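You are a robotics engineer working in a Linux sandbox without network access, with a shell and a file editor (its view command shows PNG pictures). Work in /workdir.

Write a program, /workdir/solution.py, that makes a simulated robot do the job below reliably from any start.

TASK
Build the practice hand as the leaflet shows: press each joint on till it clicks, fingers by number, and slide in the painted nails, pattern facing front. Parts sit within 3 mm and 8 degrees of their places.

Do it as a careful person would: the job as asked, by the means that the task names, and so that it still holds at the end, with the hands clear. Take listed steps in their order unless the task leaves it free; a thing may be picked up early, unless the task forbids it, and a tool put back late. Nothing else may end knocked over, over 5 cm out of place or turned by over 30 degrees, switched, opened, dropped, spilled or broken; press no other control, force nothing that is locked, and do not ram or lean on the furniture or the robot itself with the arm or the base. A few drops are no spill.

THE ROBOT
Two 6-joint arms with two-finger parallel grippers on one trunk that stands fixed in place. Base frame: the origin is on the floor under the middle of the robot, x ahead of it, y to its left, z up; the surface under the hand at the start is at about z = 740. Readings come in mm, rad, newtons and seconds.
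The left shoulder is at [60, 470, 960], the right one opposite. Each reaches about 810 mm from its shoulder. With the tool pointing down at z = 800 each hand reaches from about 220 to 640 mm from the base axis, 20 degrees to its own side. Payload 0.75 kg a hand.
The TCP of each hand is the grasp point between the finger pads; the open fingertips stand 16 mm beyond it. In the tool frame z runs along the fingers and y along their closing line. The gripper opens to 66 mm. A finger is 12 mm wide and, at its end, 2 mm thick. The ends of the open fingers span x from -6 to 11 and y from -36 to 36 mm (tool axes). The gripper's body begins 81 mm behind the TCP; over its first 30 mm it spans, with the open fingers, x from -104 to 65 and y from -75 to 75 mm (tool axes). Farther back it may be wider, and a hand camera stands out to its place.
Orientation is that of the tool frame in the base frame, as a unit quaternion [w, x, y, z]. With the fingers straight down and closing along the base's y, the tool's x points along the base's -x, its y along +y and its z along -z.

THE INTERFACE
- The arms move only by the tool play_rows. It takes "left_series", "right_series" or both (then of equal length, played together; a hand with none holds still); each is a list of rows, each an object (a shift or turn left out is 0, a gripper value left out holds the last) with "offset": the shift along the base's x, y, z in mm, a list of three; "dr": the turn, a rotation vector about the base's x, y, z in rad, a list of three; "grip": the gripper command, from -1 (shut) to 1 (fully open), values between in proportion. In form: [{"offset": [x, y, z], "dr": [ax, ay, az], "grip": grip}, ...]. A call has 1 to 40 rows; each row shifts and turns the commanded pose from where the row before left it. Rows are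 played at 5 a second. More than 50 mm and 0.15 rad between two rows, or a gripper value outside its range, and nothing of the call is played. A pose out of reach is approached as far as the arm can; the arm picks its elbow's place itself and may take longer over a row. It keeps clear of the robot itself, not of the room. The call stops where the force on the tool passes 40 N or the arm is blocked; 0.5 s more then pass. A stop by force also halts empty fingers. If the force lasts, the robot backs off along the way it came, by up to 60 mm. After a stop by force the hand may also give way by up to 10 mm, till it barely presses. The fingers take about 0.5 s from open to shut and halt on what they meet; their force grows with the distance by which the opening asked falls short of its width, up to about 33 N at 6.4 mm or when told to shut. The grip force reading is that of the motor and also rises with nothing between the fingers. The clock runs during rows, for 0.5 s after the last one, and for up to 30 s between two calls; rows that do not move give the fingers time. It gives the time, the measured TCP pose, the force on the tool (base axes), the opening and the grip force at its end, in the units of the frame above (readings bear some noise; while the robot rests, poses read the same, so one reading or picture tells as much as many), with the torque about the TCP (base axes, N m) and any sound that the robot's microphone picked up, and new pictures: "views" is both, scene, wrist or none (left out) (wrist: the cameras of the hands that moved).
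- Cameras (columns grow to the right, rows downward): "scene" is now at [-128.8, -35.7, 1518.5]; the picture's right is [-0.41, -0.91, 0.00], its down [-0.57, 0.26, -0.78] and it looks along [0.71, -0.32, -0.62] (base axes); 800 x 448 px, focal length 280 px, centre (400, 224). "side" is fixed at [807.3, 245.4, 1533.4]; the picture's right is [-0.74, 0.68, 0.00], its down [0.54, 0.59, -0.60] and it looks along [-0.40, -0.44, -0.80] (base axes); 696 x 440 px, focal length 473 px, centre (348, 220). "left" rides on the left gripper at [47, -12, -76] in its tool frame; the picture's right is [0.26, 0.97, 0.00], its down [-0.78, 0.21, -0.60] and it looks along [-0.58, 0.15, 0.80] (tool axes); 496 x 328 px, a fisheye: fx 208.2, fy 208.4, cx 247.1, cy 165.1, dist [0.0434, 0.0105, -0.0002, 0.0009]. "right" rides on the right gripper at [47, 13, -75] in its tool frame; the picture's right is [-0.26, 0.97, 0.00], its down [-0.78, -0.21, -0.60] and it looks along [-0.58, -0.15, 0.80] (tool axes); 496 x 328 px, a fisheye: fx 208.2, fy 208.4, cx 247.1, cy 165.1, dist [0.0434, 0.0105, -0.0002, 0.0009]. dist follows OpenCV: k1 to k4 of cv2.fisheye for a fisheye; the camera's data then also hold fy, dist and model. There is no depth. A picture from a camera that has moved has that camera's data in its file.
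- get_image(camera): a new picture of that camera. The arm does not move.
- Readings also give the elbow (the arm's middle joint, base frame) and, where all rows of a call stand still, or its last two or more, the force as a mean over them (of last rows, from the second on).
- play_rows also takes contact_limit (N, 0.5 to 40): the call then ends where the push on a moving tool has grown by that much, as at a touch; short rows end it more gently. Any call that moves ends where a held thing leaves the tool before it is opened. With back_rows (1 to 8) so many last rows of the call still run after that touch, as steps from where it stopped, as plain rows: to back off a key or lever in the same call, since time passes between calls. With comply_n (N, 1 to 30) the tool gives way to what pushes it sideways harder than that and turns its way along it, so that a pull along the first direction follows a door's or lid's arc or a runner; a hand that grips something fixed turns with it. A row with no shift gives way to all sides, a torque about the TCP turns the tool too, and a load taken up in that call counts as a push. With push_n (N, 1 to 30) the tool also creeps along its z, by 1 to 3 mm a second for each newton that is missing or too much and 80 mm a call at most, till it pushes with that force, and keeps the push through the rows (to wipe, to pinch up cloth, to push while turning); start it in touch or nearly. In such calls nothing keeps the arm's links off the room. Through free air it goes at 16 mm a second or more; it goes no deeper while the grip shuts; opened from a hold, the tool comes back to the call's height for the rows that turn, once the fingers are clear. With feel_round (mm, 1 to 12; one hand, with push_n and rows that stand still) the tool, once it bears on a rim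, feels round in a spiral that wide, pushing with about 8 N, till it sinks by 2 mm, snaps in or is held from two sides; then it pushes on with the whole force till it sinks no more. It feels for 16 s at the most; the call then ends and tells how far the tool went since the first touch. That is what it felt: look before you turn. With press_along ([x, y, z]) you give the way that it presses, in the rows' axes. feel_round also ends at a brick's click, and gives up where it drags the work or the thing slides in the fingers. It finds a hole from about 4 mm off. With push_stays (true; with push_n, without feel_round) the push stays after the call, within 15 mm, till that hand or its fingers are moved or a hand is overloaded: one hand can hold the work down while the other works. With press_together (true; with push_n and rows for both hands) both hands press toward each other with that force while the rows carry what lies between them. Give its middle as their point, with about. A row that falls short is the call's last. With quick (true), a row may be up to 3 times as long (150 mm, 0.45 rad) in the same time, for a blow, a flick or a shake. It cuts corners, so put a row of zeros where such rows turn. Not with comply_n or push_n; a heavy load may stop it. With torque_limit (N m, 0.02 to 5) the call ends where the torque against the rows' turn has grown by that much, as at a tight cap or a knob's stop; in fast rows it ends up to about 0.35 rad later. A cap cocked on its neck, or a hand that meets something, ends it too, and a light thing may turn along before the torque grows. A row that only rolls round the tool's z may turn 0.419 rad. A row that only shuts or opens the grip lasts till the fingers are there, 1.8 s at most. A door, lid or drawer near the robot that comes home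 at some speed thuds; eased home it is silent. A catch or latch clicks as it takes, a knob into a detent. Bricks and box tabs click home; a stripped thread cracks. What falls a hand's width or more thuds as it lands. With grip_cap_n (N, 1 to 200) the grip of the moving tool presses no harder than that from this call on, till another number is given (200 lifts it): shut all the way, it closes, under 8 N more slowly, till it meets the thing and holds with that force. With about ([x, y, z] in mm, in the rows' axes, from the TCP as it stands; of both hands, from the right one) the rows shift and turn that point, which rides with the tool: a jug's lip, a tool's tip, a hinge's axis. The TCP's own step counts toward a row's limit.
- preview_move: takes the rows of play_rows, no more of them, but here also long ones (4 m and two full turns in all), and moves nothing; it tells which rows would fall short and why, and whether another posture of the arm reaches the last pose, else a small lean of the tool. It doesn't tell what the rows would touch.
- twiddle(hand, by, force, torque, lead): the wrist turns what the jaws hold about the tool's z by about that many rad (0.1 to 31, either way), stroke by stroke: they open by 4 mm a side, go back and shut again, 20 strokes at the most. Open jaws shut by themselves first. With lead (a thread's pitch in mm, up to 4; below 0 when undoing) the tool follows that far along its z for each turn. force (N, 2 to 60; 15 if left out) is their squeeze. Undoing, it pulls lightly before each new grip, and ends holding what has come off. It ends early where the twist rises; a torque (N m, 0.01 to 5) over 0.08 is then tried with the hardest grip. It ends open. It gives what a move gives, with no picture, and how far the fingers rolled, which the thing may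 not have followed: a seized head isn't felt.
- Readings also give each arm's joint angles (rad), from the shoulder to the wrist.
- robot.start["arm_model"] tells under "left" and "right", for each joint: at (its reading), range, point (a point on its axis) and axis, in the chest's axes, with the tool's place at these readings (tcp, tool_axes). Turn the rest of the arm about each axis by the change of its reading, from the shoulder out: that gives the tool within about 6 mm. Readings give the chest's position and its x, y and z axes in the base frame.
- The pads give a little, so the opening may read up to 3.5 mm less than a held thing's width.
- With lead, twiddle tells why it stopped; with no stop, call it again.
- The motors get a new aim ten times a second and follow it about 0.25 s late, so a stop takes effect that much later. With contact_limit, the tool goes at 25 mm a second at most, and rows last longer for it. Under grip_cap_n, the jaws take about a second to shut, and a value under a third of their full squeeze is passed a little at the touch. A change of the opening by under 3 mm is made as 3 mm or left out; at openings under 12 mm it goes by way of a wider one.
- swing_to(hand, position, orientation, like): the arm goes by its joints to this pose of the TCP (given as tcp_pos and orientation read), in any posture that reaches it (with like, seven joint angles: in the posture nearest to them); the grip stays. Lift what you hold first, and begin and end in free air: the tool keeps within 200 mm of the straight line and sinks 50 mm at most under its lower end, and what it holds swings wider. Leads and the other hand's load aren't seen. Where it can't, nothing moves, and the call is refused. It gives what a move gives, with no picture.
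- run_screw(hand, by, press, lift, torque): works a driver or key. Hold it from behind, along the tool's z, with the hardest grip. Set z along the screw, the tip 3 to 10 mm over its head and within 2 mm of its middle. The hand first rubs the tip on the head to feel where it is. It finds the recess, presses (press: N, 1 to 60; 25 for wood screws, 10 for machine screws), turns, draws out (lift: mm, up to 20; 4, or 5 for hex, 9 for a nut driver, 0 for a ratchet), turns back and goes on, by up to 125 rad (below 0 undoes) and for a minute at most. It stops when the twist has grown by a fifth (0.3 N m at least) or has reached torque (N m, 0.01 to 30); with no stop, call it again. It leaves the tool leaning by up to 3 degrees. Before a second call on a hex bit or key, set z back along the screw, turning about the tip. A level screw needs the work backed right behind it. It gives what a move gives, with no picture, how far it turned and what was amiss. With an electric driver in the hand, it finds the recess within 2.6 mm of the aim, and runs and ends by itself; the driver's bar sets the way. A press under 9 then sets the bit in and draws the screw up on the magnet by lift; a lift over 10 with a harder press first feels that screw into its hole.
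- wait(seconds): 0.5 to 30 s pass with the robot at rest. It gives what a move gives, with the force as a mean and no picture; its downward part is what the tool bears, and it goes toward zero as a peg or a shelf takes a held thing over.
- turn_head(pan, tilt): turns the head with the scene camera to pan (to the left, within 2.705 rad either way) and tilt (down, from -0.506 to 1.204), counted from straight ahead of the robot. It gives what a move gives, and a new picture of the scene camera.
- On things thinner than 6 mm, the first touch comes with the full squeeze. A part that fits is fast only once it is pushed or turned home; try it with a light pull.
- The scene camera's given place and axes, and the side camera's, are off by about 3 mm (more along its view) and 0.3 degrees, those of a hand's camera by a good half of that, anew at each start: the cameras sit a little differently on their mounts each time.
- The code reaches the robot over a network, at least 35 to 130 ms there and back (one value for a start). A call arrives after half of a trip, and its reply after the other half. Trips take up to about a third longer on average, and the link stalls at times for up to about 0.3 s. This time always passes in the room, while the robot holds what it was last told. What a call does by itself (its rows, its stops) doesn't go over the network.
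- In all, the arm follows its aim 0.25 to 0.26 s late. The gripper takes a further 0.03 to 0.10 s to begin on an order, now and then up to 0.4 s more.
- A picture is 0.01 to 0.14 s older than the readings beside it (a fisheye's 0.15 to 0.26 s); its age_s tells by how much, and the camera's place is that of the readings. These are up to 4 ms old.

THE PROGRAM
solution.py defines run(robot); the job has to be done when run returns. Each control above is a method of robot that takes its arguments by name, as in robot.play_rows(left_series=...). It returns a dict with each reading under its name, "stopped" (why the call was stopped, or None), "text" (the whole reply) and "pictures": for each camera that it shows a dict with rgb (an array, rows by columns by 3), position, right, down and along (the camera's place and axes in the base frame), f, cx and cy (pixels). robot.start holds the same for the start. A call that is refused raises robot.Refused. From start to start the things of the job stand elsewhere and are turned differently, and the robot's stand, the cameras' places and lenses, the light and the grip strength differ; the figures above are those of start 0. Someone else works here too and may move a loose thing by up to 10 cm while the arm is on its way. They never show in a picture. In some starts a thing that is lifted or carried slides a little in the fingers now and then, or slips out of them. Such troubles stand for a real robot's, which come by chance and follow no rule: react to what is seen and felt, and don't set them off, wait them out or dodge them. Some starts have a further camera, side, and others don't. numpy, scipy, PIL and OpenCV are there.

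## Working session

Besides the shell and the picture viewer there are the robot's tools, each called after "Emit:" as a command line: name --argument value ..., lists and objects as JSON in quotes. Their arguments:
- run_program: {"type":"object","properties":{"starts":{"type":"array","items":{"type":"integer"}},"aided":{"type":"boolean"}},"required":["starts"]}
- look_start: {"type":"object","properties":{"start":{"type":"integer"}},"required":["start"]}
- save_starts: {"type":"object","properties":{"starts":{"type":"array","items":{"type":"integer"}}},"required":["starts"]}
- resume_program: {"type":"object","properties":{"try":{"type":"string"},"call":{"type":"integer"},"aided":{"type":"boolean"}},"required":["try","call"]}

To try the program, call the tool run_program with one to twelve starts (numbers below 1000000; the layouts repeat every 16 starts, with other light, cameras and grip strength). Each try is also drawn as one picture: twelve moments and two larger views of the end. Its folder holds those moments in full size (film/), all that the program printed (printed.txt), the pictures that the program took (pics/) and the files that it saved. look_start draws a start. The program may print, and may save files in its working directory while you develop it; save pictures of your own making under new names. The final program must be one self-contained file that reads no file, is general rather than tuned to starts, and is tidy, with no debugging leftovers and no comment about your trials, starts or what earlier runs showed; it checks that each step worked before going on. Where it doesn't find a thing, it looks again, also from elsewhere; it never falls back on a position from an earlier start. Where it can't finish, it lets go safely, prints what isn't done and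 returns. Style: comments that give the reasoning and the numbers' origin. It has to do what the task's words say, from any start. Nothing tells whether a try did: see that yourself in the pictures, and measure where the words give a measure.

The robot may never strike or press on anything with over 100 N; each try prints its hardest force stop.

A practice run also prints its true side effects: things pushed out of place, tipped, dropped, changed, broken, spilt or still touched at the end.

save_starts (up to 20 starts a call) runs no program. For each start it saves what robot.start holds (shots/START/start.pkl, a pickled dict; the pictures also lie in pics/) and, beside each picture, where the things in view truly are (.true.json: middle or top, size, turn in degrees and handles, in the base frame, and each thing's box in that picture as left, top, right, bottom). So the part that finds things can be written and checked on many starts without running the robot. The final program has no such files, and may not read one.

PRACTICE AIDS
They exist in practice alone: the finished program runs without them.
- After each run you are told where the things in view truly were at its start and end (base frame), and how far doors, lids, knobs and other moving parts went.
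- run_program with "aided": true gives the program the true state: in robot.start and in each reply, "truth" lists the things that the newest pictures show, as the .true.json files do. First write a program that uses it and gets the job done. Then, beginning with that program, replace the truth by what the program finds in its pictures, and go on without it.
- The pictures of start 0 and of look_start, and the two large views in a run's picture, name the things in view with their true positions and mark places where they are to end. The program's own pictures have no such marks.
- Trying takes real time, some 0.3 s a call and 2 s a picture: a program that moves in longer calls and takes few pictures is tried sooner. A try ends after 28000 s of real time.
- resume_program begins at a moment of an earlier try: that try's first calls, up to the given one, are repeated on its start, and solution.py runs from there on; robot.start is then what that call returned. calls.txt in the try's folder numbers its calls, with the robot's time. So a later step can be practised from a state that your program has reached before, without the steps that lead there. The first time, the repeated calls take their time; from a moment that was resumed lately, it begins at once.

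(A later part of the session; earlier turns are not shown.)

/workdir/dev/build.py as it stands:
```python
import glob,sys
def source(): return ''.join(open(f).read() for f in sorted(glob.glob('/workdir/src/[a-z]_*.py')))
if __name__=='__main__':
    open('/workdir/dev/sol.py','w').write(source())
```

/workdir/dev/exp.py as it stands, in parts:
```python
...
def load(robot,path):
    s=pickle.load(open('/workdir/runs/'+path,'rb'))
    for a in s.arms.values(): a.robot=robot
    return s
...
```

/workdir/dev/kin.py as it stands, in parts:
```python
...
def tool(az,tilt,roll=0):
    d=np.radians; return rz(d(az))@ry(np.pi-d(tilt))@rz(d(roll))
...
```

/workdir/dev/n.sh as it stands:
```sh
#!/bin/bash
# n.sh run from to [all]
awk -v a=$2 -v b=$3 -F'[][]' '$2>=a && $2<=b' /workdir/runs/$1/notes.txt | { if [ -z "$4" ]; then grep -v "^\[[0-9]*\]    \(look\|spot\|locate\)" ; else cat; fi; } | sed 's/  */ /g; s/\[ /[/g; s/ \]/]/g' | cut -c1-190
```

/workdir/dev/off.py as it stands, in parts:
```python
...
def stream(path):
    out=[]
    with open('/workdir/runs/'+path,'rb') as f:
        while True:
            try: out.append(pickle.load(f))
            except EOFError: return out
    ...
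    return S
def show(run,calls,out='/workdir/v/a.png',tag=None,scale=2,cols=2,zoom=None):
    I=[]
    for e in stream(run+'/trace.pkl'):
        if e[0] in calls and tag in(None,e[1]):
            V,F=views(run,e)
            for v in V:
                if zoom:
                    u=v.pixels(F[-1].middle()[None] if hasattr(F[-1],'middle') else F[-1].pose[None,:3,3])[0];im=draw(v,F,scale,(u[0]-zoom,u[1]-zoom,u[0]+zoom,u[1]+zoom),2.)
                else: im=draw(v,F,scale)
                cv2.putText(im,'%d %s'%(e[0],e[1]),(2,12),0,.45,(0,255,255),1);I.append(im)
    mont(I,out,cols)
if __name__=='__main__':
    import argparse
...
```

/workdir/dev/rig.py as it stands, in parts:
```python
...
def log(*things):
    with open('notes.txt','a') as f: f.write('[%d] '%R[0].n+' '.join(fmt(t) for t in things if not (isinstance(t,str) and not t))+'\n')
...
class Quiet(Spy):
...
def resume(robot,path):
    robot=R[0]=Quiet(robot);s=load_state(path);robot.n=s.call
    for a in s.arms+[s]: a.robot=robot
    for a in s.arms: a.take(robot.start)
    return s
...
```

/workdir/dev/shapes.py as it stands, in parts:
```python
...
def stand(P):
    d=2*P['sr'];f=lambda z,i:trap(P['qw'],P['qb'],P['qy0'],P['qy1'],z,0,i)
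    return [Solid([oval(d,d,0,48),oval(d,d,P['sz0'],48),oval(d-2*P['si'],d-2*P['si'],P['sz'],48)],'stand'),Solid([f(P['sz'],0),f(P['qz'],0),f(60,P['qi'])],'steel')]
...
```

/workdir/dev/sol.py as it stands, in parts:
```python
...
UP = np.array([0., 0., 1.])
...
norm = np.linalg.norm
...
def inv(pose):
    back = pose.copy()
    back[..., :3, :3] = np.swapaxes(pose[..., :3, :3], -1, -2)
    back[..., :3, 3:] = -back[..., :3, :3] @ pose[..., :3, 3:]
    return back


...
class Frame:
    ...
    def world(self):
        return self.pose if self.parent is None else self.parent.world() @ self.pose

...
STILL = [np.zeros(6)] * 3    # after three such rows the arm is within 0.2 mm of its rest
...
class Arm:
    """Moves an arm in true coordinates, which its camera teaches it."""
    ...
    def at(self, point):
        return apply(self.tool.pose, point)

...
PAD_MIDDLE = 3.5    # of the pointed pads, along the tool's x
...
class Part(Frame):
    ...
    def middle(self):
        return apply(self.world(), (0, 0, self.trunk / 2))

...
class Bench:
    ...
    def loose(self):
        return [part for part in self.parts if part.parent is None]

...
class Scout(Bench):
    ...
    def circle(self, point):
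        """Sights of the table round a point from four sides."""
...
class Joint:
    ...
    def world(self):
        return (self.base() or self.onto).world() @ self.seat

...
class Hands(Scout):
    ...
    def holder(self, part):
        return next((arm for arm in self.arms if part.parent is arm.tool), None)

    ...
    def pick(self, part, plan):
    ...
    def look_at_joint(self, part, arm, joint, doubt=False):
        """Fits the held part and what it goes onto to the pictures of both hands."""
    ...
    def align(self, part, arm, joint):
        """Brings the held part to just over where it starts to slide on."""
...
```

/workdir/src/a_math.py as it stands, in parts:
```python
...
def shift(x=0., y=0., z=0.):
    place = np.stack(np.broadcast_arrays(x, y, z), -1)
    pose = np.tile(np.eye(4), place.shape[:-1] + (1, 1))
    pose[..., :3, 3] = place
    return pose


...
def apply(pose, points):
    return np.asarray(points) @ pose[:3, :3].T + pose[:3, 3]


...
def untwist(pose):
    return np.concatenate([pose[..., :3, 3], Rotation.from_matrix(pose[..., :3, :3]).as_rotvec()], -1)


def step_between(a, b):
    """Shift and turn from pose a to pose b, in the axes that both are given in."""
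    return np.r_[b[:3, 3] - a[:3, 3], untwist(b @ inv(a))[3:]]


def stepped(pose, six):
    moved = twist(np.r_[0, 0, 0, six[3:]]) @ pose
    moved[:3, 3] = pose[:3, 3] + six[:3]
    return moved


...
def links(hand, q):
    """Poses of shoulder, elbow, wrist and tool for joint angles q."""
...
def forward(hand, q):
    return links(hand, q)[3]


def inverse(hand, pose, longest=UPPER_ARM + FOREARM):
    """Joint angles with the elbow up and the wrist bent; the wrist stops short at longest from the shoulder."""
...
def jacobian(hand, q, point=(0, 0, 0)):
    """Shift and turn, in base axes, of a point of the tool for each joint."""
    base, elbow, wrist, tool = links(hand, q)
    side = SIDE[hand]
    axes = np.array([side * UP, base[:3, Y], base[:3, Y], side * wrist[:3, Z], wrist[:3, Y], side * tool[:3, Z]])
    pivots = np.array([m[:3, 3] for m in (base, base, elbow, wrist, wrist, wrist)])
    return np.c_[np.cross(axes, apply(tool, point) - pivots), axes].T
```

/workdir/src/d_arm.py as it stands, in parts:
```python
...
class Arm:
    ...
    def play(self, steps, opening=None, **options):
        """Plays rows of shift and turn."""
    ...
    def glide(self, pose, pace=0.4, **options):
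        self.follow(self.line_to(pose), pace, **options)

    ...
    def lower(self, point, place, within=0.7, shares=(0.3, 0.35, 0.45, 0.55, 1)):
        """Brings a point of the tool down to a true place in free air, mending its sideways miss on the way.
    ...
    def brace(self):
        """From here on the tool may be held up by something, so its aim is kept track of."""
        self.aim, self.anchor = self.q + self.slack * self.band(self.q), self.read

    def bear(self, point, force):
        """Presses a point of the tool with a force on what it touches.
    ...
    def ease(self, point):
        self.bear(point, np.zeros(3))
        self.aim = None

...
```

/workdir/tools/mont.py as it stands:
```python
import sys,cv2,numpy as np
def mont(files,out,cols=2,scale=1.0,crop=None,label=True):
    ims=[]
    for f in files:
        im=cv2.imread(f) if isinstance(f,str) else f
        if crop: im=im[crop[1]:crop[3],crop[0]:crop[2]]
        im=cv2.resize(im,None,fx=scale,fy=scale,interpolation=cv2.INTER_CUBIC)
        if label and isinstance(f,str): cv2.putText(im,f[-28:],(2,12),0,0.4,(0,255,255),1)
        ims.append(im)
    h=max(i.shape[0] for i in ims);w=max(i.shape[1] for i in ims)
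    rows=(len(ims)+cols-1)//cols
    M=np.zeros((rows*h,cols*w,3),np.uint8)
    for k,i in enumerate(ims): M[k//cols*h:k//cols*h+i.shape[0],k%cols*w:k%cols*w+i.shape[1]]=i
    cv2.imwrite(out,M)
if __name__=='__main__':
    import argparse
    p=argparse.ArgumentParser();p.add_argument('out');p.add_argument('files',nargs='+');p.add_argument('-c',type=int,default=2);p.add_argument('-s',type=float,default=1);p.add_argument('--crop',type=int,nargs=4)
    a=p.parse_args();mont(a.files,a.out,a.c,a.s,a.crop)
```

```bash
cd /workdir; cat dev/t32.py; cat dev/dbg.py | head -40; cat > dev/t41.py <<'E'
from dbg import *
import sys
run=sys.argv[1];h=sys.argv[2]
C=[]
with open('/workdir/runs/%s/calls.pkl'%run,'rb') as f:
    while True:
        try: C.append(pickle.load(f))
        except EOFError: break
def pose(r):
    w,x,y,z=r[h+'_orientation'];M=shift(*r[h+'_tcp_pos']);M[:3,:3]=Rotation.from_quat([x,y,z,w]).as_matrix();return M
A=None
for n,k,kw,r in C:
    rows=kw.get(h+'_series')
    if not rows: continue
    if A is None: A=pose(r);continue
    moved=False
    for row in rows:
        s=np.r_[row.get('offset',[0,0,0]),row.get('dr',[0,0,0])];A=stepped(A,s);moved|=norm(s)>0
    if moved and int(sys.argv[3])<=n<=int(sys.argv[4]):
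        q=np.delete(r[h+'_joint angles'],2)
        print(n,len(rows),np.round(step_between(pose(r),A)*[1,1,1,1e3,1e3,1e3],1),np.round((inverse(h,A)-inverse(h,pose(r)))*1e3),r['stopped'] or '')
E
cd dev; python t41.py 039_start17 left 0 330 | cut -c1-130 | awk 'NR%2==0' | head -70
```

```text
from off import *
run,a,b,h=sys.argv[1],int(sys.argv[2]),int(sys.argv[3]),sys.argv[4];prev=None
for n,k,kw,r in stream(run+'/calls.pkl'):
    if a<=n<=b and h+'_series' in kw:
        q=np.delete(r[h+'_joint angles'],2);p=np.array(r[h+'_tcp_pos']);ask=sum(np.array(x.get('offset',[0,0,0])) for x in kw[h+'_series'])
        if prev: 
            J=jacobian(h,q);print(n,'ask',ask.round(1),'got',(p-prev[1]).round(1),'dq ask',(np.linalg.solve(J,np.r_[ask,0,0,0])*1000).round(),'got',((q-prev[0])*1000).round())
        prev=q,p
print(q)
import sys,pickle,time,json,os,glob
sys.path.insert(0,'/workdir/dev');sys.path.insert(0,'/workdir/tools')
from sol import *
import sol
from mont import mont
np.set_printoptions(precision=2,suppress=True,linewidth=220)
class Spy:
    def __init__(s,robot): s._r=robot;s.start=robot.start;s.Refused=robot.Refused;s.n=0;s.log=[];s.truth=None;s.t=0
    def __getattr__(s,k):
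        if k.startswith('__'): raise AttributeError(k)
        def f(**kw):
            t=time.time();r=getattr(s._r,k)(**kw);s.n+=1;s.t+=time.time()-t
            ex=[l for l in r['text'].split('\n') if l and not l.startswith(('left_','right_','time_s','chest','head','left joints','right joints','truth','stops so far'))]
            ex=[l[:110] for l in ex if not l.startswith('pictures')]
            if ex or r.get('stopped'): print(f'   [{s.n}] TEXT',ex)
            if r.get('truth'): s.truth=r['truth']
            s.log.append((s.n,k,kw,{a:b for a,b in r.items() if a!='pictures'}));return r
        return f
def draw(view,bodies,scale=2,box=None,gap=3.):
    im=cv2.resize((255*(view.image[:,:,::-1]/255)**.8).astype(np.uint8),None,fx=scale,fy=scale,interpolation=cv2.INTER_CUBIC)
    S=view.outline(bodies,gap) if bodies else None
    if S:
        off,w=view.find_edges(S,2)
        for u,o,ww in zip(S['pixel'],off,w):
            col=(0,255,0) if abs(o)<.6 and ww>0 else (0,0,255) if ww>0 else (255,100,0)
            cv2.circle(im,tuple(np.round(((u+.5)*scale-.5)*4).astype(int)),3 if scale<4 else 5,col,-1,cv2.LINE_AA,2)
    if box is not None:
        p=int(200*scale);im=np.pad(im,((p,p),(p,p),(0,0)));b=[int(x*scale)+p for x in box];im=im[b[1]:b[3],b[0]:b[2]]
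    return np.ascontiguousarray(im[::-1,::-1]) if view.fisheye is not None else im
def truth_of(start):
    th={}
    for f in glob.glob(f'/workdir/shots/{start%16}/pics/*.true.json'):
        for t in json.load(open(f))['things']: th[(t['name'],tuple(t['centre']))]=t
    return list(th.values())
def pic_file(path):
    p=json.load(open(path[:-4]+'.json'));p={k:(np.array(v) if isinstance(v,list) else v) for k,v in p.items()};p['rgb']=cv2.imread(path)[:,:,::-1].copy();return p
25 9 [  2.5  -2.6  17.9  -9.2 -21.3   3.4] [  4. -23. -20. -17.  17.  21.] 
29 21 [  3.4  -1.8  18.6  -2.9 -39.5   1.2] [  5. -30. -12. -15.  -0.  10.] 
33 22 [  4.   -2.5   8.9 -37.4 -19.5   9.6] [ -6. -26.  22.  14. -36.   4.] 
37 11 [ 4.8 -9.6  8.  -9.9 -3.4 -0.3] [  5.  17. -61.   8.  35.  -4.] 
40 5 [ 4.4 -2.4  6.5 -3.1  7.2  3.9] [ -5.   6. -37.  15.  34. -13.] 
42 5 [ 3.5 -1.3  3.3  2.1 10.2  0.5] [ -5.   9. -34.  14.  32. -16.] 
46 26 [ -0.4  -5.3   4.2  -6.5 -20.8  -3.1] [ 11.  -7.  -6. -11.  -9.  10.] 
49 6 [  2.5  -8.    7.3 -17.7 -37.7  -5.7] [ 13. -13.  -7. -17. -21.  10.] 
52 7 [  5.7 -10.3  21.4 -35.2 -52.5   3. ] [ 10. -40.  -7. -18. -18.  18.] 
66 21 [  1.7 -10.6   7.9 -14.2  -0.2  -3.1] [  7.   7. -43.  63.  -8. -59.] 
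107 8 [  2.9  -6.1  11.8   6.5 -27.1  -0.3] [ 11. -15. -17. -16. -12.  15.] 
109 4 [  5.7  -0.8  11.8   6.3 -20.4   5.6] [  1. -14. -19. -18.  -5.  21.] 
112 6 [  3.2  -5.6  28.5  -5.8 -40.2  -0. ] [  9. -47.  -4. -11.  -6.  17.] 
116 6 [  3.6  -0.8  25.7 -19.3 -30.8   4.3] [ -1. -27. -21. -10.   3.  14.] 
123 5 [  2.3  -3.6  36.4 -20.  -41.8   5.9] [  5. -38. -34. -28.   4.  36.] 
129 5 [  1.3  -5.3  19.3  -6.3 -23.2   7.4] [  9. -12. -36. -30.  -0.  39.] 
131 5 [ -0.6  -5.1  26.3  -8.  -28.    1.9] [ 10. -31. -23. -30.   3.  36.] 
133 5 [  3.2  -1.5  20.1  -7.6 -23.   10.5] [  2. -25. -14. -20.  -4.  25.] 
135 5 [  2.8  -0.1  35.5 -18.9 -40.8  10.5] [  1. -59.  10. -15.  -7.  14.] 
137 5 [ -0.1  -6.4  21.3 -11.1 -26.3  -0.8] [ 10. -12. -41. -25.   5.  33.] 
139 4 [  2.5  -0.5  20.1  -7.5 -22.    6.6] [  1. -27.  -9. -18.   0.  20.] 
141 5 [  3.2  -1.5  34.7 -20.7 -41.7   6.1] [  1. -45. -14. -18.   0.  19.] 
143 5 [  3.4  -2.6  18.8  -7.4 -25.8   5.6] [  3. -10. -37. -25.   4.  30.] 
145 5 [  3.7  -1.4  26.2 -12.6 -29.6   7.5] [  1. -29. -22. -22.   3.  27.] 
149 5 [ -0.3  -4.5  34.1 -15.2 -32.9   4.4] [  8. -42. -21. -29.   3.  38.] 
151 6 [  4.2  -0.6  28.3 -13.4 -32.    8.8] [ -0. -35. -18. -22.   2.  27.] 
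153 5 [  0.3  -5.7  19.7  -8.1 -24.8   1.6] [  9. -14. -34. -26.   1.  32.] 
155 4 [  2.6  -0.4  26.3 -10.3 -28.8   8.7] [  1. -37.  -9. -22.  -0.  24.] 
157 6 [  0.7  -4.9  18.7 -10.  -26.8   1. ] [  8. -15. -27. -20.  -1.  22.] 
159 5 [ -0.2  -5.1  18.2  -5.  -21.6   1.5] [  9. -16. -25. -26.   0.  31.] 
161 5 [  3.2  -2.3  33.7 -18.3 -38.6   5.9] [  2. -37. -28. -24.   4.  30.] 
163 4 [ -0.3  -7.   35.8 -19.3 -40.2   0.2] [ 11. -39. -31. -29.   3.  36.] 
165 4 [  5.1  -2.1  16.9  -5.9 -22.    6.6] [  0.  -3. -46. -29.   7.  37.] 
169 5 [ -1.6  -7.1  21.8  -6.2 -22.8   2.2] [ 13. -23. -24. -29.  -2.  38.] 
171 7 [-1.7 -2.9  8.   9.6 -3.7 -0.1] [  7. -11. -12. -30.   4.  34.] 
173 6 [-10.7   4.8 -39.1  83.2  35.8 -22.8] [  8.  42.  -0. -77.  16.  42.] 
176 7 [  3.3  -4.5  35.6 -19.9 -47.5   7.5] [  6. -41. -26. -27.  -5.  28.] 
198 19 [  1.7  -6.3   8.9 -44.3 -14.2   0.7] [ -0. -13.  10.  44. -32. -38.] 
202 8 [  0.6  -8.6  12.9  -4.7 -12.1   1.6] [ 13. -14. -23. -41. -12.  53.] 
205 5 [  6.5  -4.9  11.4  -4.8 -13.4   5.3] [ -0. -10. -26. -42.  -7.  47.] 
207 6 [-1.5 -3.9  4.5  9.3 -3.2 -2.4] [  9.  -8. -10. -40. -11.  45.] 
210 6 [  5.5  -5.   22.4 -10.7 -17.8   8.9] [  2. -37. -11. -46. -10.  57.] 
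214 7 [  5.7  -5.5  16.7 -47.7 -20.    4.3] [ -6. -25.   1.  51.   2. -45.] 
216 5 [  6.9  -3.7   6.8 -35.9  -8.4   3. ] [-11.   0. -13.  43.   9. -42.] 
219 22 [  0.2  -4.9   3.6 -11.9  13.   -2.1] [ -2.   1. -21.  31.   6. -27.] 
222 4 [  1.6  -9.7   7.3 -21.    3.6  -1.7] [  2.   1. -34.  26.   8. -23.] 
224 4 [  3.7  -4.6   9.7 -22.5   6.1   4.1] [ -8. -14. -16.  28.   2. -25.] 
228 20 [  1.7  -4.3  10.4   2.3 -13.9   0.7] [  7.  17. -66. -20.  35.  23.] 
234 6 [  2.5  -2.7  12.8  -0.6 -14.5   0.3] [  4.   0. -42. -17.  26.  17.] 
238 5 [  2.7  -1.9  17.1  -0.2 -17.2   1. ] [  3.  -8. -40. -21.  30.  20.] 
240 4 [ -1.1  -5.7  13.7   0.6 -13.   -0. ] [ 12.  -6. -34. -21.  24.  26.] 
242 6 [  5.   -2.1  13.4   1.7 -11.9   8.5] [  1.  13. -69. -23.  41.  30.] 
244 4 [  4.6  -2.7  22.2  -6.8 -25.    2.9] [  2.  -9. -53. -21.  34.  22.] 
246 5 [  1.   -5.3  23.4  -9.4 -26.1   0. ] [  9. -18. -39. -19.  25.  23.] 
248 7 [  0.7  -6.4  22.1  -8.2 -24.6  -0.3] [ 11.  -8. -52. -20.  31.  26.] 
250 4 [ -0.5  -4.7  26.  -10.4 -28.4  -2.4] [  9. -29. -26. -18.  22.  19.] 
252 4 [  2.7  -0.6  19.5  -3.  -20.    3.2] [  1. -18. -27. -19.  24.  18.] 
256 6 [  1.   -5.8  29.1 -18.  -38.4  -2. ] [  9. -26. -37. -17.  18.  17.] 
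258 5 [  0.9  -5.5  21.6 -11.3 -25.6  -6.9] [  8. -17. -34. -14.  22.  12.] 
260 4 [  4.3  -1.7  19.1  -6.5 -22.7   1.6] [  1. -12. -36. -18.  23.  16.] 
262 7 [  1.9  -5.9  17.3  -8.3 -21.9  -0.1] [  8.  -2. -48. -18.  24.  21.] 
264 4 [ -0.4  -4.   20.9  -6.2 -21.   -3.4] [  8. -20. -27. -17.  23.  18.] 
266 5 [ -0.7  -5.6  19.   -6.6 -20.7  -1.9] [ 10. -18. -26. -19.  18.  22.] 
268 6 [  5.6  -2.9  20.7  -9.5 -26.5   9.9] [  2.  -8. -48. -22.  23.  27.] 
270 5 [  3.3  -1.1  18.5  -5.5 -20.4   4. ] [  1. -16. -28. -18.  20.  18.] 
272 4 [ -1.   -5.7  18.1  -5.2 -18.8  -1. ] [ 11. -17. -25. -20.  19.  24.] 
276 7 [  0.8  -7.1  12.8  -0.8 -14.7   0.6] [ 11.  12. -64. -21.  34.  28.] 
278 5 [  1.1  -7.   11.4  -0.8 -14.7   0.6] [ 11.  13. -62. -20.  31.  27.] 
280 5 [ -0.5  -4.   12.9   0.6 -12.7   1.5] [  9.  -6. -30. -18.  22.  22.] 
282 6 [  4.6  -2.1  11.8  -1.2 -15.7   8.2] [  2.  11. -59. -19.  30.  23.] 
```

```bash
cd /workdir/dev; cat > t42.py <<'E'
from off import *
from scipy.optimize import least_squares
def data(run,h):
    def pose(r):
        w,x,y,z=r[h+'_orientation'];M=shift(*r[h+'_tcp_pos']);M[:3,:3]=Rotation.from_quat([x,y,z,w]).as_matrix();return M
    notes=open('/workdir/runs/%s/notes.txt'%run).read().split('\n')
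    contact={int(l[1:l.index(']')]) for l in notes if l.startswith('[') and any(k in l for k in('] bear','] eased','] to ','] put','] gripped'))}
    A=None;D=[];prev=None
    for n,k,kw,r in stream(run+'/calls.pkl'):
        rows=kw.get(h+'_series');q=np.delete(r[h+'_joint angles'],2)
        if rows:
            if A is None: A=pose(r);prev=q;continue
            if r['stopped']: break
            big=0
            for row in rows:
                s=np.r_[row.get('offset',[0,0,0]),row.get('dr',[0,0,0])];A=stepped(A,s);big+=norm(s)
            if big>0 and n not in contact: D.append((n,A,pose(r),q,q-prev,len(rows)))
        prev=q
    return [np.array(x) for x in zip(*D)]
def torques(h,q):
    out=[]
    for qq in q:
        J=jacobian(h,qq,(0,0,-130));t=J[2]*1.0
        b,e,w,_=links(h,qq)
        up=norm((e[:2,3]-b[:2,3]))*np.sign(np.sin(qq[1]+ELBOW_KINK));lo=300*np.sin(qq[1]+qq[2])
        t=t+np.array([0,-(up*1.8+lo*.5),-lo*.5,0,0,0]);out.append(t/500)
    return np.array(out)
if __name__=='__main__':
    run,h=sys.argv[1:3];n,A,M,q,dq,rows=data(run,h);ok=n<int(sys.argv[3]);n,A,M,q,dq,rows=[x[ok] for x in (n,A,M,q,dq,rows)];T=torques(h,q)
    s=np.sign(dq)*(np.abs(dq)>.0008)
    def lag(p):
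        B=A.copy();B[:,:3,3]+=p[:3];B[:,:3,:3]=B[:,:3,:3]@Rotation.from_rotvec(p[3:6]/1e3).as_matrix()
        return (inverse(h,B)-inverse(h,M))*1e3
    def model(p): 
        c=p[6:].reshape(4,6);return c[0]*T+s*(c[1]+c[2]*np.abs(T))+c[3]
    small=(rows<=5)[:,None]
    def res(p): return np.r_[((lag(p)-model(p))*np.abs(s)*(q[:,4:5]>.3)).ravel(),p[6:]*.003,p[-6:]*1]
    p=least_squares(res,np.zeros(30),loss='soft_l1',f_scale=2).x
    print(len(n),p[:6]);print(p[6:].reshape(4,6))
    R=lag(p)-model(p)
    for name,m in(('small',small),('big',~small)):
        print(name,[round(float(np.sqrt(np.mean(R[:,i][(s[:,i]!=0)&m[:,0]]**2))),1) for i in range(6)])
    if sys.argv[4:]:
        for k in range(len(n)):
            if int(sys.argv[4])<=n[k]<=int(sys.argv[5]): print(n[k],rows[k],(dq[k]*1e3).round(),(lag(p)-p[6:12]*T)[k].round(),(R[k]*abs(s[k])).round())
E
python t42.py 039_start17 left 400; python t42.py 039_start17 right 400;python t42.py 039_start20 right 300; python t42.py 039_start20 left 300
```

```text
189 [  0.68   0.64   1.77   0.43 -21.33   0.47]
[[ -0.    17.62  11.71 111.02  51.52  -0.  ]
 [  4.05  24.51   6.51   1.08   1.21   3.92]
 [ -0.    -5.48   0.27   9.16 -12.09  -0.  ]
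 [  0.32  19.17  -2.34  -0.18   0.59  -0.  ]]
small [1.3, 10.8, 8.5, 2.8, 3.6, 3.8]
big [2.9, 10.9, 10.1, 3.6, 5.5, 5.5]
73 [ -1.56   1.94   3.28  -0.04 -19.82  -2.85]
[[ 0.    8.58 10.76 81.06 79.69  0.  ]
 [ 5.43  0.92 -1.34  1.75  2.3   4.3 ]
 [-0.    5.62 12.11 -4.51 -3.44  0.  ]
 [ 2.06 -3.09  0.89 -0.56 -1.7  -0.  ]]
small [1.3, 4.3, 5.5, 3.6, 2.8, 3.1]
big [4.3, 5.5, 6.4, 3.4, 5.6, 4.9]
102 [ -1.63  -1.31   3.35   0.02 -21.56   2.72]
[[ -0.     9.04  12.18  82.76  40.42  -0.  ]
 [  5.93   1.64   1.76   0.63   3.02   5.78]
 [ -0.     5.44   9.02  29.44 -10.34   0.  ]
 [ -1.34  -3.43   1.55   0.37   0.35   0.  ]]
small [1.7, 3.2, 5.7, 3.6, 3.2, 3.1]
big [1.8, 8.2, 6.0, 3.8, 4.3, 4.6]
67 [  0.35  -0.27   4.56   0.47 -21.72  -1.89]
[[ -0.    10.55  14.52 109.21  41.39  -0.  ]
 [  4.31   7.18   4.73   2.85   1.99   6.73]
 [ -0.     3.03   3.93 -10.03 -14.27   0.  ]
 [ -0.09  -0.07  -0.73  -0.92   1.09   0.  ]]
small [1.9, 7.0, 6.0, 5.4, 3.6, 5.3]
big [2.6, 5.7, 6.0, 3.5, 4.3, 4.7]
```

```bash
cd /workdir/dev; python t42.py 039_start17 left 400 234 262 | tail -n +8 | sed 's/\. / /g; s/\.\]/]/g; s/  */ /g'; python t32.py 039_start17 236 256 left | sed 's/\. / /g; s/\.\]/]/g; s/  */ /g'
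```

```text
234 6 [-19 17 -30 11 35 -14] [-2 29 -0 2 2 -5] [ 2 -1 9 1 0 -1]
237 5 [ 12 0 9 -2 -10 7] [ 2 14 13 -0 -1 1] [-2 -0 9 2 -1 -2]
238 5 [ -9 0 18 7 -13 -14] [-3 21 0 -1 6 -2] [ 1 0 -4 -2 6 2]
239 5 [ 2 0 -6 -2 0 5] [ 5 34 -13 -3 6 6] [ 1 0 -4 -1 0 2]
240 4 [ 0 0 2 0 -3 0] [ 6 23 7 -1 -1 4] [ 0 0 2 -0 -1 0]
241 4 [ 4 0 12 -1 -9 0] [ 6 21 0 -2 2 2] [ 1 0 -4 0 2 0]
242 6 [ -2 0 -59 -6 58 9] [ -4 40 -25 -4 15 9] [ -0 0 -16 -3 14 5]
243 4 [-2 0 10 0 -9 1] [-4 21 1 1 6 -0] [-1 0 -4 0 6 -4]
244 4 [ 0 2 25 2 -16 -3] [ -3 20 -12 -2 9 -0] [ -0 -10 -16 -3 9 4]
245 6 [ 0 10 -16 2 -7 -2] [ 5 34 -8 -4 1 5] [ 0 4 1 -5 1 9]
246 5 [ 2 0 -2 -5 14 9] [ 3 11 3 -0 -0 1] [-1 -0 12 1 -1 -3]
247 5 [ -4 0 0 5 -8 -11] [-3 22 9 2 -4 -6] [ 1 0 0 0 -4 -2]
248 7 [ 2 -1 -33 -11 40 23] [ 5 19 -8 -2 4 5] [ 1 10 1 -1 3 1]
249 4 [ 0 0 5 0 -13 0] [ 7 7 17 -1 -3 0] [ 0 -0 13 -0 -3 0]
250 4 [ 5 0 21 0 -10 0] [ 4 -1 17 1 -4 -3] [-1 -0 12 0 -4 -0]
251 5 [ -3 0 14 9 -16 -19] [-6 8 13 2 1 -7] [-2 -0 9 1 1 -3]
252 4 [-4 0 4 4 -5 -5] [-4 11 13 1 -0 -5] [-1 -0 9 -0 -0 -1]
253 5 [ 4 -2 17 -2 -10 1] [ 4 7 1 -2 4 4] [-0 -1 -3 -0 4 -0]
256 6 [ 0 -5 -70 -11 52 -1] [ 4 2 6 2 -7 -5] [ 0 -6 15 3 -8 -1]
257 6 [ 0 -34 98 11 -68 -25] [ 5 2 10 4 -3 -9] [ 0 -6 5 3 -3 -5]
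258 5 [ 3 -1 28 9 -33 -10] [ 2 14 3 8 -0 -12] [-3 5 -1 6 -0 -8]
259 6 [ -5 7 -5 10 -6 -21] [-6 32 -9 5 1 -9] [-2 2 -0 4 1 -5]
260 4 [-2 0 10 2 -6 -5] [-5 18 1 5 2 -9] [-2 -0 -4 3 2 -5]
261 4 [ 2 0 7 0 -9 0] [ 3 20 -2 2 2 1] [-1 0 -7 0 2 0]
262 7 [ 2 -2 -66 -19 64 34] [ 2 27 -8 3 0 -2] [-2 19 1 4 -1 -6]
237 ask [-7.6 -6.3 1.7] got [-5 -5.4 -2.9] dq ask [ 17 -13 19 -6 -12 16] got [ 12 0 9 -2 -10 7]
238 ask [ 5.4 6.5 -5.6] got [ 2.4 4.8 -5.4] dq ask [-15 7 6 10 -7 -22] got [ -9 0 18 7 -13 -14]
239 ask [-1.6 -6 -1.6] got [ 0.2 -1.4 1.8] dq ask [ 10 15 -23 -6 4 15] got [ 2 0 -6 -2 0 5]
240 ask [-1.7 0.5 -0.4] got [ 0.4 -0.4 -0.3] dq ask [ 1 -8 18 2 -9 -3] got [ 0 0 2 0 -3 0]
241 ask [-0.9 -0.7 -0.6] got [-1.9 -0.2 -4.3] dq ask [ 2 -1 4 -0 -4 1] got [ 4 0 12 -1 -9 0]
242 ask [ 6.7 2.3 14.9] got [ 1.6 -1.7 18.8] dq ask [-10 13 -74 -8 61 13] got [ -2 0 -59 -6 58 9]
243 ask [-1.7 2.1 0 ] got [ 0.3 1 -3.9] dq ask [ -1 -15 29 3 -12 -7] got [-2 0 10 0 -9 1]
244 ask [-0.5 0.5 -3.3] got [-2.1 2.1 -8.2] dq ask [ -0 -1 13 3 -11 -5] got [ 0 2 25 2 -16 -3]
245 ask [ -0.3 -5.9 -11.2] got [ 3.4 -2.5 -1.2] dq ask [ 9 28 -17 -1 -14 5] got [ 0 10 -16 2 -7 -2]
246 ask [-2.7 1 10.4] got [-2.8 0.2 -0.8] dq ask [ 1 -24 12 -3 11 7] got [ 2 0 -2 -5 14 9]
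247 ask [ 4.6 4.8 -8.5] got [2.9 1.1 1.2] dq ask [-12 11 7 9 -13 -20] got [ -4 0 0 5 -8 -11]
248 ask [-3.2 -5.5 18.1] got [-1.2 -0.7 9.8] dq ask [ 11 -7 -47 -16 47 33] got [ 2 -1 -33 -11 40 23]
249 ask [-1.9 0.6 -3 ] got [ 1.1 -0.5 -1.5] dq ask [ 1 -9 27 3 -18 -6] got [ 0 0 5 0 -13 0]
250 ask [-2 -0.2 -0.8] got [-3.8 -0.8 -6.3] dq ask [ 2 -8 18 1 -10 -1] got [ 5 0 21 0 -10 0]
251 ask [ 5.2 6 -8.1] got [ 1.5 1.3 -3.2] dq ask [-14 9 9 10 -12 -23] got [ -3 0 14 9 -16 -19]
252 ask [ 0.4 0.5 -2.4] got [ 1 1.1 -0.7] dq ask [-1 2 4 2 -5 -4] got [-4 0 4 4 -5 -5]
253 ask [-4.2 -4.8 0.2] got [-2.2 0.4 -6 ] dq ask [11 -2 3 -5 -5 12] got [ 4 -2 17 -2 -10 1]
255 ask [0 0 0] got [-0.1 0 0.3] dq ask [-0 -0 -0 0 0 0] got [0 0 0 0 0 0]
256 ask [ 4.5 -3.8 30 ] got [ 4.3 -3.8 26.2] dq ask [ 1 19 -136 -24 110 47] got [ 0 -5 -70 -11 52 -1]
[ 0.66 0.91 0.76 0.35 1.04 -0.79]
```

```bash
cd /workdir; cat > dev/x41.py <<'E'
from rig import *
def experiment(robot):
    robot=R[0]=Quiet(robot);arm=Arm(robot,'left');h='left'
    A=arm.read.copy();A[:3,:3]=np.diag([-1.,1,-1]);A[2,3]+=10
    def to(qs,still=3):
        nonlocal A
        P=[A]+[forward(h,q) for q in qs];arm.play([step_between(a,b) for a,b in zip(P,P[1:])]+STILL[:1]*still);A=P[-1]
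    q0=np.array([.66,.74,.80,.35,1.04,-.79]);qa=inverse(h,A)
    mid=qa+[0,-.3,0,0,0,0]
    to(np.linspace(qa,mid,8)[1:]);to(np.linspace(mid,q0-[0,.25,0,0,0,0],25)[1:]);to(np.linspace(q0-[0,.25,0,0,0,0],q0,8)[1:])
    out=[]
    for j,step,count in((2,.003,30),(1,.003,30)):
        q=q0.copy()
        for sign in(1,-1):
            for k in range(count):
                q[j]+=sign*step;to([q.copy()],2);out.append((j,q.copy(),arm.q.copy(),arm.force,np.array(arm.reply['left_wrist_torque'])))
    pickle.dump(out,open('sweep.pkl','wb'))
E
cat > solution.py <<'E'
import sys; sys.path.insert(0,'/workdir/dev')
from x41 import experiment
def run(robot): experiment(robot)
E
python dev/build.py
```

```text
(no output)
```

Emit:
run_program --starts '[17,20]' --aided true

```text
start 17: the program ran to its end; ended at 155 s after 123 calls; force stops 0; side effects: none; picture: runs/041_start17/film.png
truly, at the start (base frame, mm): wrist cuff middle [487.0, 82.0, 759.0], turned 69.0 degrees; painted nail middle [605.0, -238.0, 769.0], turned -90.0 degrees; painted nail middle [605.0, -318.0, 769.0], turned -90.0 degrees; painted nail middle [605.0, -198.0, 769.0], turned -90.0 degrees; painted nail middle [605.0, -158.0, 769.0], turned -90.0 degrees; painted nail middle [605.0, -278.0, 769.0], turned -90.0 degrees; practice palm middle [588.0, 138.0, 795.0], turned -90.0 degrees; practice thumb middle [401.0, -277.0, 748.0], turned 45.0 degrees; practice fingertip middle [563.0, -163.0, 757.0], turned -52.0 degrees; practice finger middle [475.0, -158.0, 774.0], turned -90.0 degrees; practice fingertip middle [566.0, -203.0, 757.0], turned 164.0 degrees; practice finger middle [475.0, -318.0, 779.0], turned -90.0 degrees; practice fingertip middle [518.0,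 -160.0, 757.0], turned -142.0 degrees; practice finger middle [475.0, -198.0, 776.0], turned -90.0 degrees; practice fingertip middle [488.0, -409.0, 749.0], turned 53.0 degrees; practice finger middle [475.0, -238.0, 770.0], turned -90.0 degrees
truly, at the end (base frame, mm): wrist cuff middle [487.0, 82.0, 759.0], turned 69.0 degrees; painted nail middle [605.0, -238.0, 769.0], turned -90.0 degrees; painted nail middle [605.0, -318.0, 769.0], turned -90.0 degrees; painted nail middle [605.0, -198.0, 769.0], turned -90.0 degrees; painted nail middle [605.0, -158.0, 769.0], turned -90.0 degrees; painted nail middle [605.0, -278.0, 769.0], turned -90.0 degrees; practice palm middle [588.0, 138.0, 795.0], turned -90.0 degrees; practice thumb middle [401.0, -277.0, 748.0], turned 45.0 degrees; practice fingertip middle [563.0, -163.0, 757.0], turned -52.0 degrees; practice finger middle [475.0, -158.0, 774.0], turned -90.0 degrees; practice fingertip middle [566.0, -203.0, 757.0], turned 164.0 degrees; practice finger middle [475.0, -318.0, 779.0], turned -90.0 degrees; practice fingertip middle [518.0, -160.0, 757.0], turned -142.0 degrees; practice finger middle [475.0, -198.0, 776.0], turned -90.0 degrees; practice fingertip middle [488.0, -409.0, 749.0], turned 53.0 degrees; practice finger middle [475.0, -238.0, 770.0], turned -90.0 degrees

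start 20: the program ran to its end; ended at 150 s after 123 calls; force stops 0; side effects: none; picture: runs/041_start20/film.png
truly, at the start (base frame, mm): wrist cuff middle [499.0, 63.0, 759.0], turned 16.0 degrees; painted nail middle [605.0, -238.0, 769.0], turned -90.0 degrees; painted nail middle [605.0, -318.0, 769.0], turned -90.0 degrees; painted nail middle [605.0, -198.0, 769.0], turned -90.0 degrees; painted nail middle [605.0, -158.0, 769.0], turned -90.0 degrees; painted nail middle [605.0, -278.0, 769.0], turned -90.0 degrees; practice palm middle [588.0, 138.0, 795.0], turned -90.0 degrees; practice thumb middle [377.0, -273.0, 748.0], turned -173.0 degrees; practice fingertip middle [538.0, -158.0, 766.0], turned -90.0 degrees; practice finger middle [475.0, -158.0, 774.0], turned -90.0 degrees; practice fingertip middle [573.0, -209.0, 757.0], turned -146.0 degrees; practice finger middle [457.0, -321.0, 756.0], turned -19.0 degrees; practice fingertip middle [538.0, -238.0, 766.0], turned -90.0 degrees; practice finger middle [475.0, -198.0, 776.0], turned -90.0 degrees; practice fingertip middle [678.0, -248.0, 749.0], turned 14.0 degrees; practice finger middle [475.0, -238.0, 770.0], turned -90.0 degrees
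truly, at the end (base frame, mm): wrist cuff middle [499.0, 63.0, 759.0], turned 16.0 degrees; painted nail middle [605.0, -238.0, 769.0], turned -90.0 degrees; painted nail middle [605.0, -318.0, 769.0], turned -90.0 degrees; painted nail middle [605.0, -198.0, 769.0], turned -90.0 degrees; painted nail middle [605.0, -158.0, 769.0], turned -90.0 degrees; painted nail middle [605.0, -278.0, 769.0], turned -90.0 degrees; practice palm middle [588.0, 138.0, 795.0], turned -90.0 degrees; practice thumb middle [377.0, -273.0, 748.0], turned -173.0 degrees; practice fingertip middle [538.0, -158.0, 766.0], turned -90.0 degrees; practice finger middle [475.0, -158.0, 774.0], turned -90.0 degrees; practice fingertip middle [573.0, -209.0, 757.0], turned -146.0 degrees; practice finger middle [457.0, -321.0, 756.0], turned -19.0 degrees; practice fingertip middle [538.0, -238.0, 766.0], turned -90.0 degrees; practice finger middle [475.0, -198.0, 776.0], turned -90.0 degrees; practice fingertip middle [678.0, -248.0, 749.0], turned 14.0 degrees; practice finger middle [475.0, -238.0, 770.0], turned -90.0 degrees
```

```bash
cd /workdir/dev; python -c "import matplotlib; print(matplotlib.__version__)" 2>&1 | tail -1; cat > t43.py <<'E'
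from dbg import *
def plot(series,size=(420,300),title=''):
    im=np.full((size[1],size[0],3),255,np.uint8);allp=np.vstack([s for s,c in series]);lo,hi=allp.min(0),allp.max(0)+1e-9
    f=lambda p:np.round(np.c_[25+(p[:,0]-lo[0])/(hi[0]-lo[0])*(size[0]-35),size[1]-20-(p[:,1]-lo[1])/(hi[1]-lo[1])*(size[1]-40)]).astype(np.int32)
    for s,c in series:
        cv2.polylines(im,[f(s)],False,c,1,cv2.LINE_AA)
        for p in f(s): cv2.circle(im,tuple(map(int,p)),2,c,-1)
    cv2.putText(im,'%s x %.0f..%.0f y %.0f..%.0f'%(title,lo[0],hi[0],lo[1],hi[1]),(5,12),0,.4,(0,0,0));return im
if __name__=='__main__':
  rows=[]
  for run in sys.argv[1:]:
    D=pickle.load(open('/workdir/runs/%s/sweep.pkl'%run,'rb'));ims=[]
    for j in(2,1):
        d=[x for x in D if x[0]==j];a=np.array([x[1] for x in d])*1e3;q=np.array([x[2] for x in d])*1e3
        ims.append(plot([(np.c_[a[:,j],q[:,j]],(0,0,200))],title='q%d vs aim'%(j+1)))
        if j==2: ims.append(plot([(np.c_[np.arange(len(a)),q[:,k]-q[0,k]],c) for k,c in((0,(0,0,0)),(1,(0,150,0)),(3,(200,0,200)),(4,(200,0,0)),(5,(0,160,200)))],title='others'))
    rows.append(np.hstack(ims))
  cv2.imwrite('/workdir/v/a.png',np.vstack(rows))
E
python t43.py 041_start17 041_start20
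```

```text
ModuleNotFoundError: No module named 'matplotlib'
```

View /workdir/v/a.png

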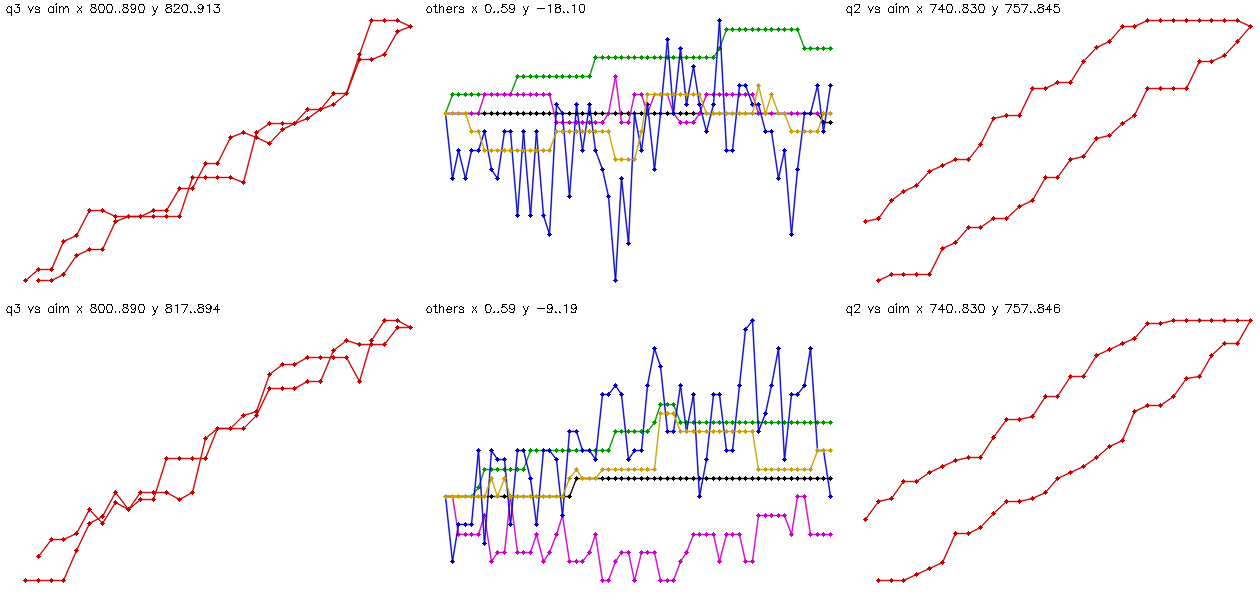

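```bash
cd /workdir; python - <<'E'
s=open('dev/x41.py').read()
i=s.index("    for j,step,count")
s=s[:i]+'''    for j,step,count in((0,-.2,30),(1,.2,25),(2,-.3,20),(4,.001,30),(5,0,8)):
        d=np.zeros(6);d[j]=step
        arm.play([d*20]+STILL)
        for k in range(count):
            arm.play([d if step else np.r_[.001,0,0,0,0,0]]+STILL[:2]);out.append((j,k*step,arm.q.copy(),arm.read.copy(),arm.force,np.array(arm.reply['left_wrist_torque'])))
    pickle.dump(out,open('sweep.pkl','wb'))
'''
open('dev/x41.py','w').write(s)
E
cat > dev/t44.py <<'E'
from t43 import *
rows=[]
for run in sys.argv[1:]:
    D=pickle.load(open('/workdir/runs/%s/sweep.pkl'%run,'rb'));ims=[]
    for j in sorted({x[0] for x in D}):
        d=[x for x in D if x[0]==j];q=np.array([inverse('left',x[3]) for x in d])*1e3
        ims.append(plot([(np.c_[np.arange(len(q)),q[:,k]-q[0,k]],c) for k,c in((0,(0,0,0)),(1,(0,150,0)),(2,(0,0,220)),(3,(200,0,200)),(4,(200,0,0)),(5,(0,160,200)))],(300,300),title='ax%d'%j))
    rows.append(np.hstack(ims))
cv2.imwrite('/workdir/v/a.png',np.vstack(rows))
E
```

```text
(no output)
```

Emit:
run_program --starts '[17]' --aided true

```text
start 17: the program ran to its end; ended at 153 s after 121 calls; force stops 0; side effects: none; picture: runs/042_start17/film.png
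truly, at the start (base frame, mm): wrist cuff middle [487.0, 82.0, 759.0], turned 69.0 degrees; painted nail middle [605.0, -238.0, 769.0], turned -90.0 degrees; painted nail middle [605.0, -318.0, 769.0], turned -90.0 degrees; painted nail middle [605.0, -198.0, 769.0], turned -90.0 degrees; painted nail middle [605.0, -158.0, 769.0], turned -90.0 degrees; painted nail middle [605.0, -278.0, 769.0], turned -90.0 degrees; practice palm middle [588.0, 138.0, 795.0], turned -90.0 degrees; practice thumb middle [401.0, -277.0, 748.0], turned 45.0 degrees; practice fingertip middle [563.0, -163.0, 757.0], turned -52.0 degrees; practice finger middle [475.0, -158.0, 774.0], turned -90.0 degrees; practice fingertip middle [566.0, -203.0, 757.0], turned 164.0 degrees; practice finger middle [475.0, -318.0, 779.0], turned -90.0 degrees; practice fingertip middle [518.0, -160.0, 757.0], turned -142.0 degrees; practice finger middle [475.0, -198.0, 776.0], turned -90.0 degrees; practice fingertip middle [488.0, -409.0, 749.0], turned 53.0 degrees; practice finger middle [475.0, -238.0, 770.0], turned -90.0 degrees
truly, at the end (base frame, mm): wrist cuff middle [487.0, 82.0, 759.0], turned 69.0 degrees; painted nail middle [605.0, -238.0, 769.0], turned -90.0 degrees; painted nail middle [605.0, -318.0, 769.0], turned -90.0 degrees; painted nail middle [605.0, -198.0, 769.0], turned -90.0 degrees; painted nail middle [605.0, -158.0, 769.0], turned -90.0 degrees; painted nail middle [605.0, -278.0, 769.0], turned -90.0 degrees; practice palm middle [588.0, 138.0, 795.0], turned -90.0 degrees; practice thumb middle [401.0, -277.0, 748.0], turned 45.0 degrees; practice fingertip middle [563.0, -163.0, 757.0], turned -52.0 degrees; practice finger middle [475.0, -158.0, 774.0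], turned -90.0 degrees; practice fingertip middle [566.0, -203.0, 757.0], turned 164.0 degrees; practice finger middle [475.0, -318.0, 779.0], turned -90.0 degrees; practice fingertip middle [518.0, -160.0, 757.0], turned -142.0 degrees; practice finger middle [475.0, -198.0, 776.0], turned -90.0 degrees; practice fingertip middle [488.0, -409.0, 749.0], turned 53.0 degrees; practice finger middle [475.0, -238.0, 770.0], turned -90.0 degrees
```

```bash
cd /workdir/dev; python t44.py 042_start17
```

```text
(no output)
```

View /workdir/v/a.png

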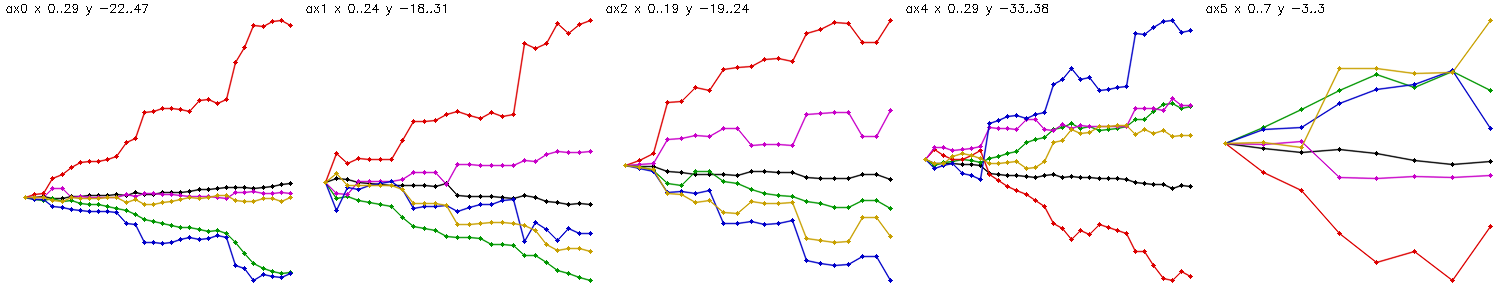

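```bash
cd /workdir; grep -l "feel_round\|push_n" dev/*.py tools/*.py 2>/dev/null; grep -l "feel_round" runs/*/calls.txt; grep -l "push_n" runs/*/calls.txt; ls dev | tr '\n' ' '; dev/n.sh 039_start17 225 300 | head -70
```

```text
P.json P1.0.json P1.6.json P2.2.json P2.json __pycache__ ba.py ba2.py build.py cal.pkl dbg.py ed.py exp.py kin.py load.py n.sh off.py ov1.6.pkl rig.py shapes.py show.py sol.py src_v1 survey0.py sv.py t1.py t10.py t11.py t12.py t13.py t14.py t15.py t16.py t17.py t18.py t19.py t2.py t20.py t21.py t22.py t23.py t24.py t25.py t26.py t3.py t30.py t31.py t32.py t4.py t40.py t41.py t42.py t43.py t44.py t5.py t6.py t7.py t8.py t9.py vis.py vw.py x40.py x41.py [225] gripped 16.8 [0.7 1.3 -0.3 0.5 0.3 -0.4] [1.1 -3. -0.4]
[227] in hand [0. 0.2 0.3 0.9 0.2 0.8]
[230] watch az75 t48 185.0
[233] miss [2.8 4.7 0.4 0.3 0.7 -0.6]
[236] miss [-2.5 -2.6 2.4 0.2 0. -0.2]
[255] check [1.9 -1.4 4.5 -0.1 -0.8 -0.8]
[275] check [1.4 -1.5 4.4 2.1 2.1 1.]
[295] check [0.1 1.8 0.9 0.2 -0.3 -0.1]
[296] TROUBLE the finger 1 does not line up
[298] ===== finger 1 t=582
```

```bash
cd /workdir; head -5 runs/042_start17/calls.txt | cut -c1-200; cat > dev/x42.py <<'E'
from rig import *
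def experiment(robot,path):
    job=resume(robot,path)
    try:
        joint=next(j for j in job.joints if j.name=='tip 3')
        part=min([p for p in job.loose() if p.kind=='tip'],key=lambda p:norm(p.middle()[:2]-(538,-158)))
        plan=job.plan(part,joint);job.pick(part,plan);arm=job.holder(part)
        job.align(part,arm,joint)
        place=lambda:apply(inv(joint.world()),arm.at(part.pose[:3,3]))
        pads=apply(part.pose,(0,0,apply(inv(part.pose),(PAD_MIDDLE,0,8))[Z]))
        for off in ((2,0),(0,2),(0,-2),(-3,0),(0,3),(0,-3),(2.5,2.5)):
            log('#### off',off)
            arm.lower(part.pose[:3,3],apply(joint.world(),(*off,11)),.5)
            job.look_at_joint(part,arm,joint);log('seen',untwist(inv(joint.world())@part.world()))
            arm.brace()
            for f in (2,4,6):
                arm.bear(pads,-f*UP);log('bear',f,place(),arm.force)
                if place()[Z]<5: break
            else:
                arm.ease(pads);job.look_at_joint(part,arm,joint);log('seen',untwist(inv(joint.world())@part.world()))
                t=arm.reply['time_s']
                try: arm.play(STILL,push_n=8,feel_round=4,press_along=[0,0,-1])
                except Stopped: pass
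                log('felt',place(),arm.force,arm.reply['time_s']-t);arm.aim=None;arm.slack=np.zeros(6)
                job.look_at_joint(part,arm,joint);log('seen',untwist(inv(joint.world())@part.world()))
            if arm.aim is not None: arm.ease(pads)
            arm.glide(shift(z=22-place()[Z])@arm.tool.pose);job.look_at_joint(part,arm,joint)
            arm.glide(joint.world()@shift(*off,23)@inv(part.pose));job.look_at_joint(part,arm,joint)
            log('above',untwist(inv(joint.world())@part.world()),'stand',untwist(job.stand.pose)[[0,1,5]]*[1,1,57.3])
    except Exception: print(traceback.format_exc()[-900:])
E
cat > solution.py <<'E'
import sys; sys.path.insert(0,'/workdir/dev')
from x42 import experiment
def run(robot): experiment(robot,'039_start20/s0416.pkl')
E
```

```text
1 2.6 s play_rows
2 8.6 s play_rows
3 11.2 s play_rows
4 12.5 s play_rows
5 13.7 s play_rows
```

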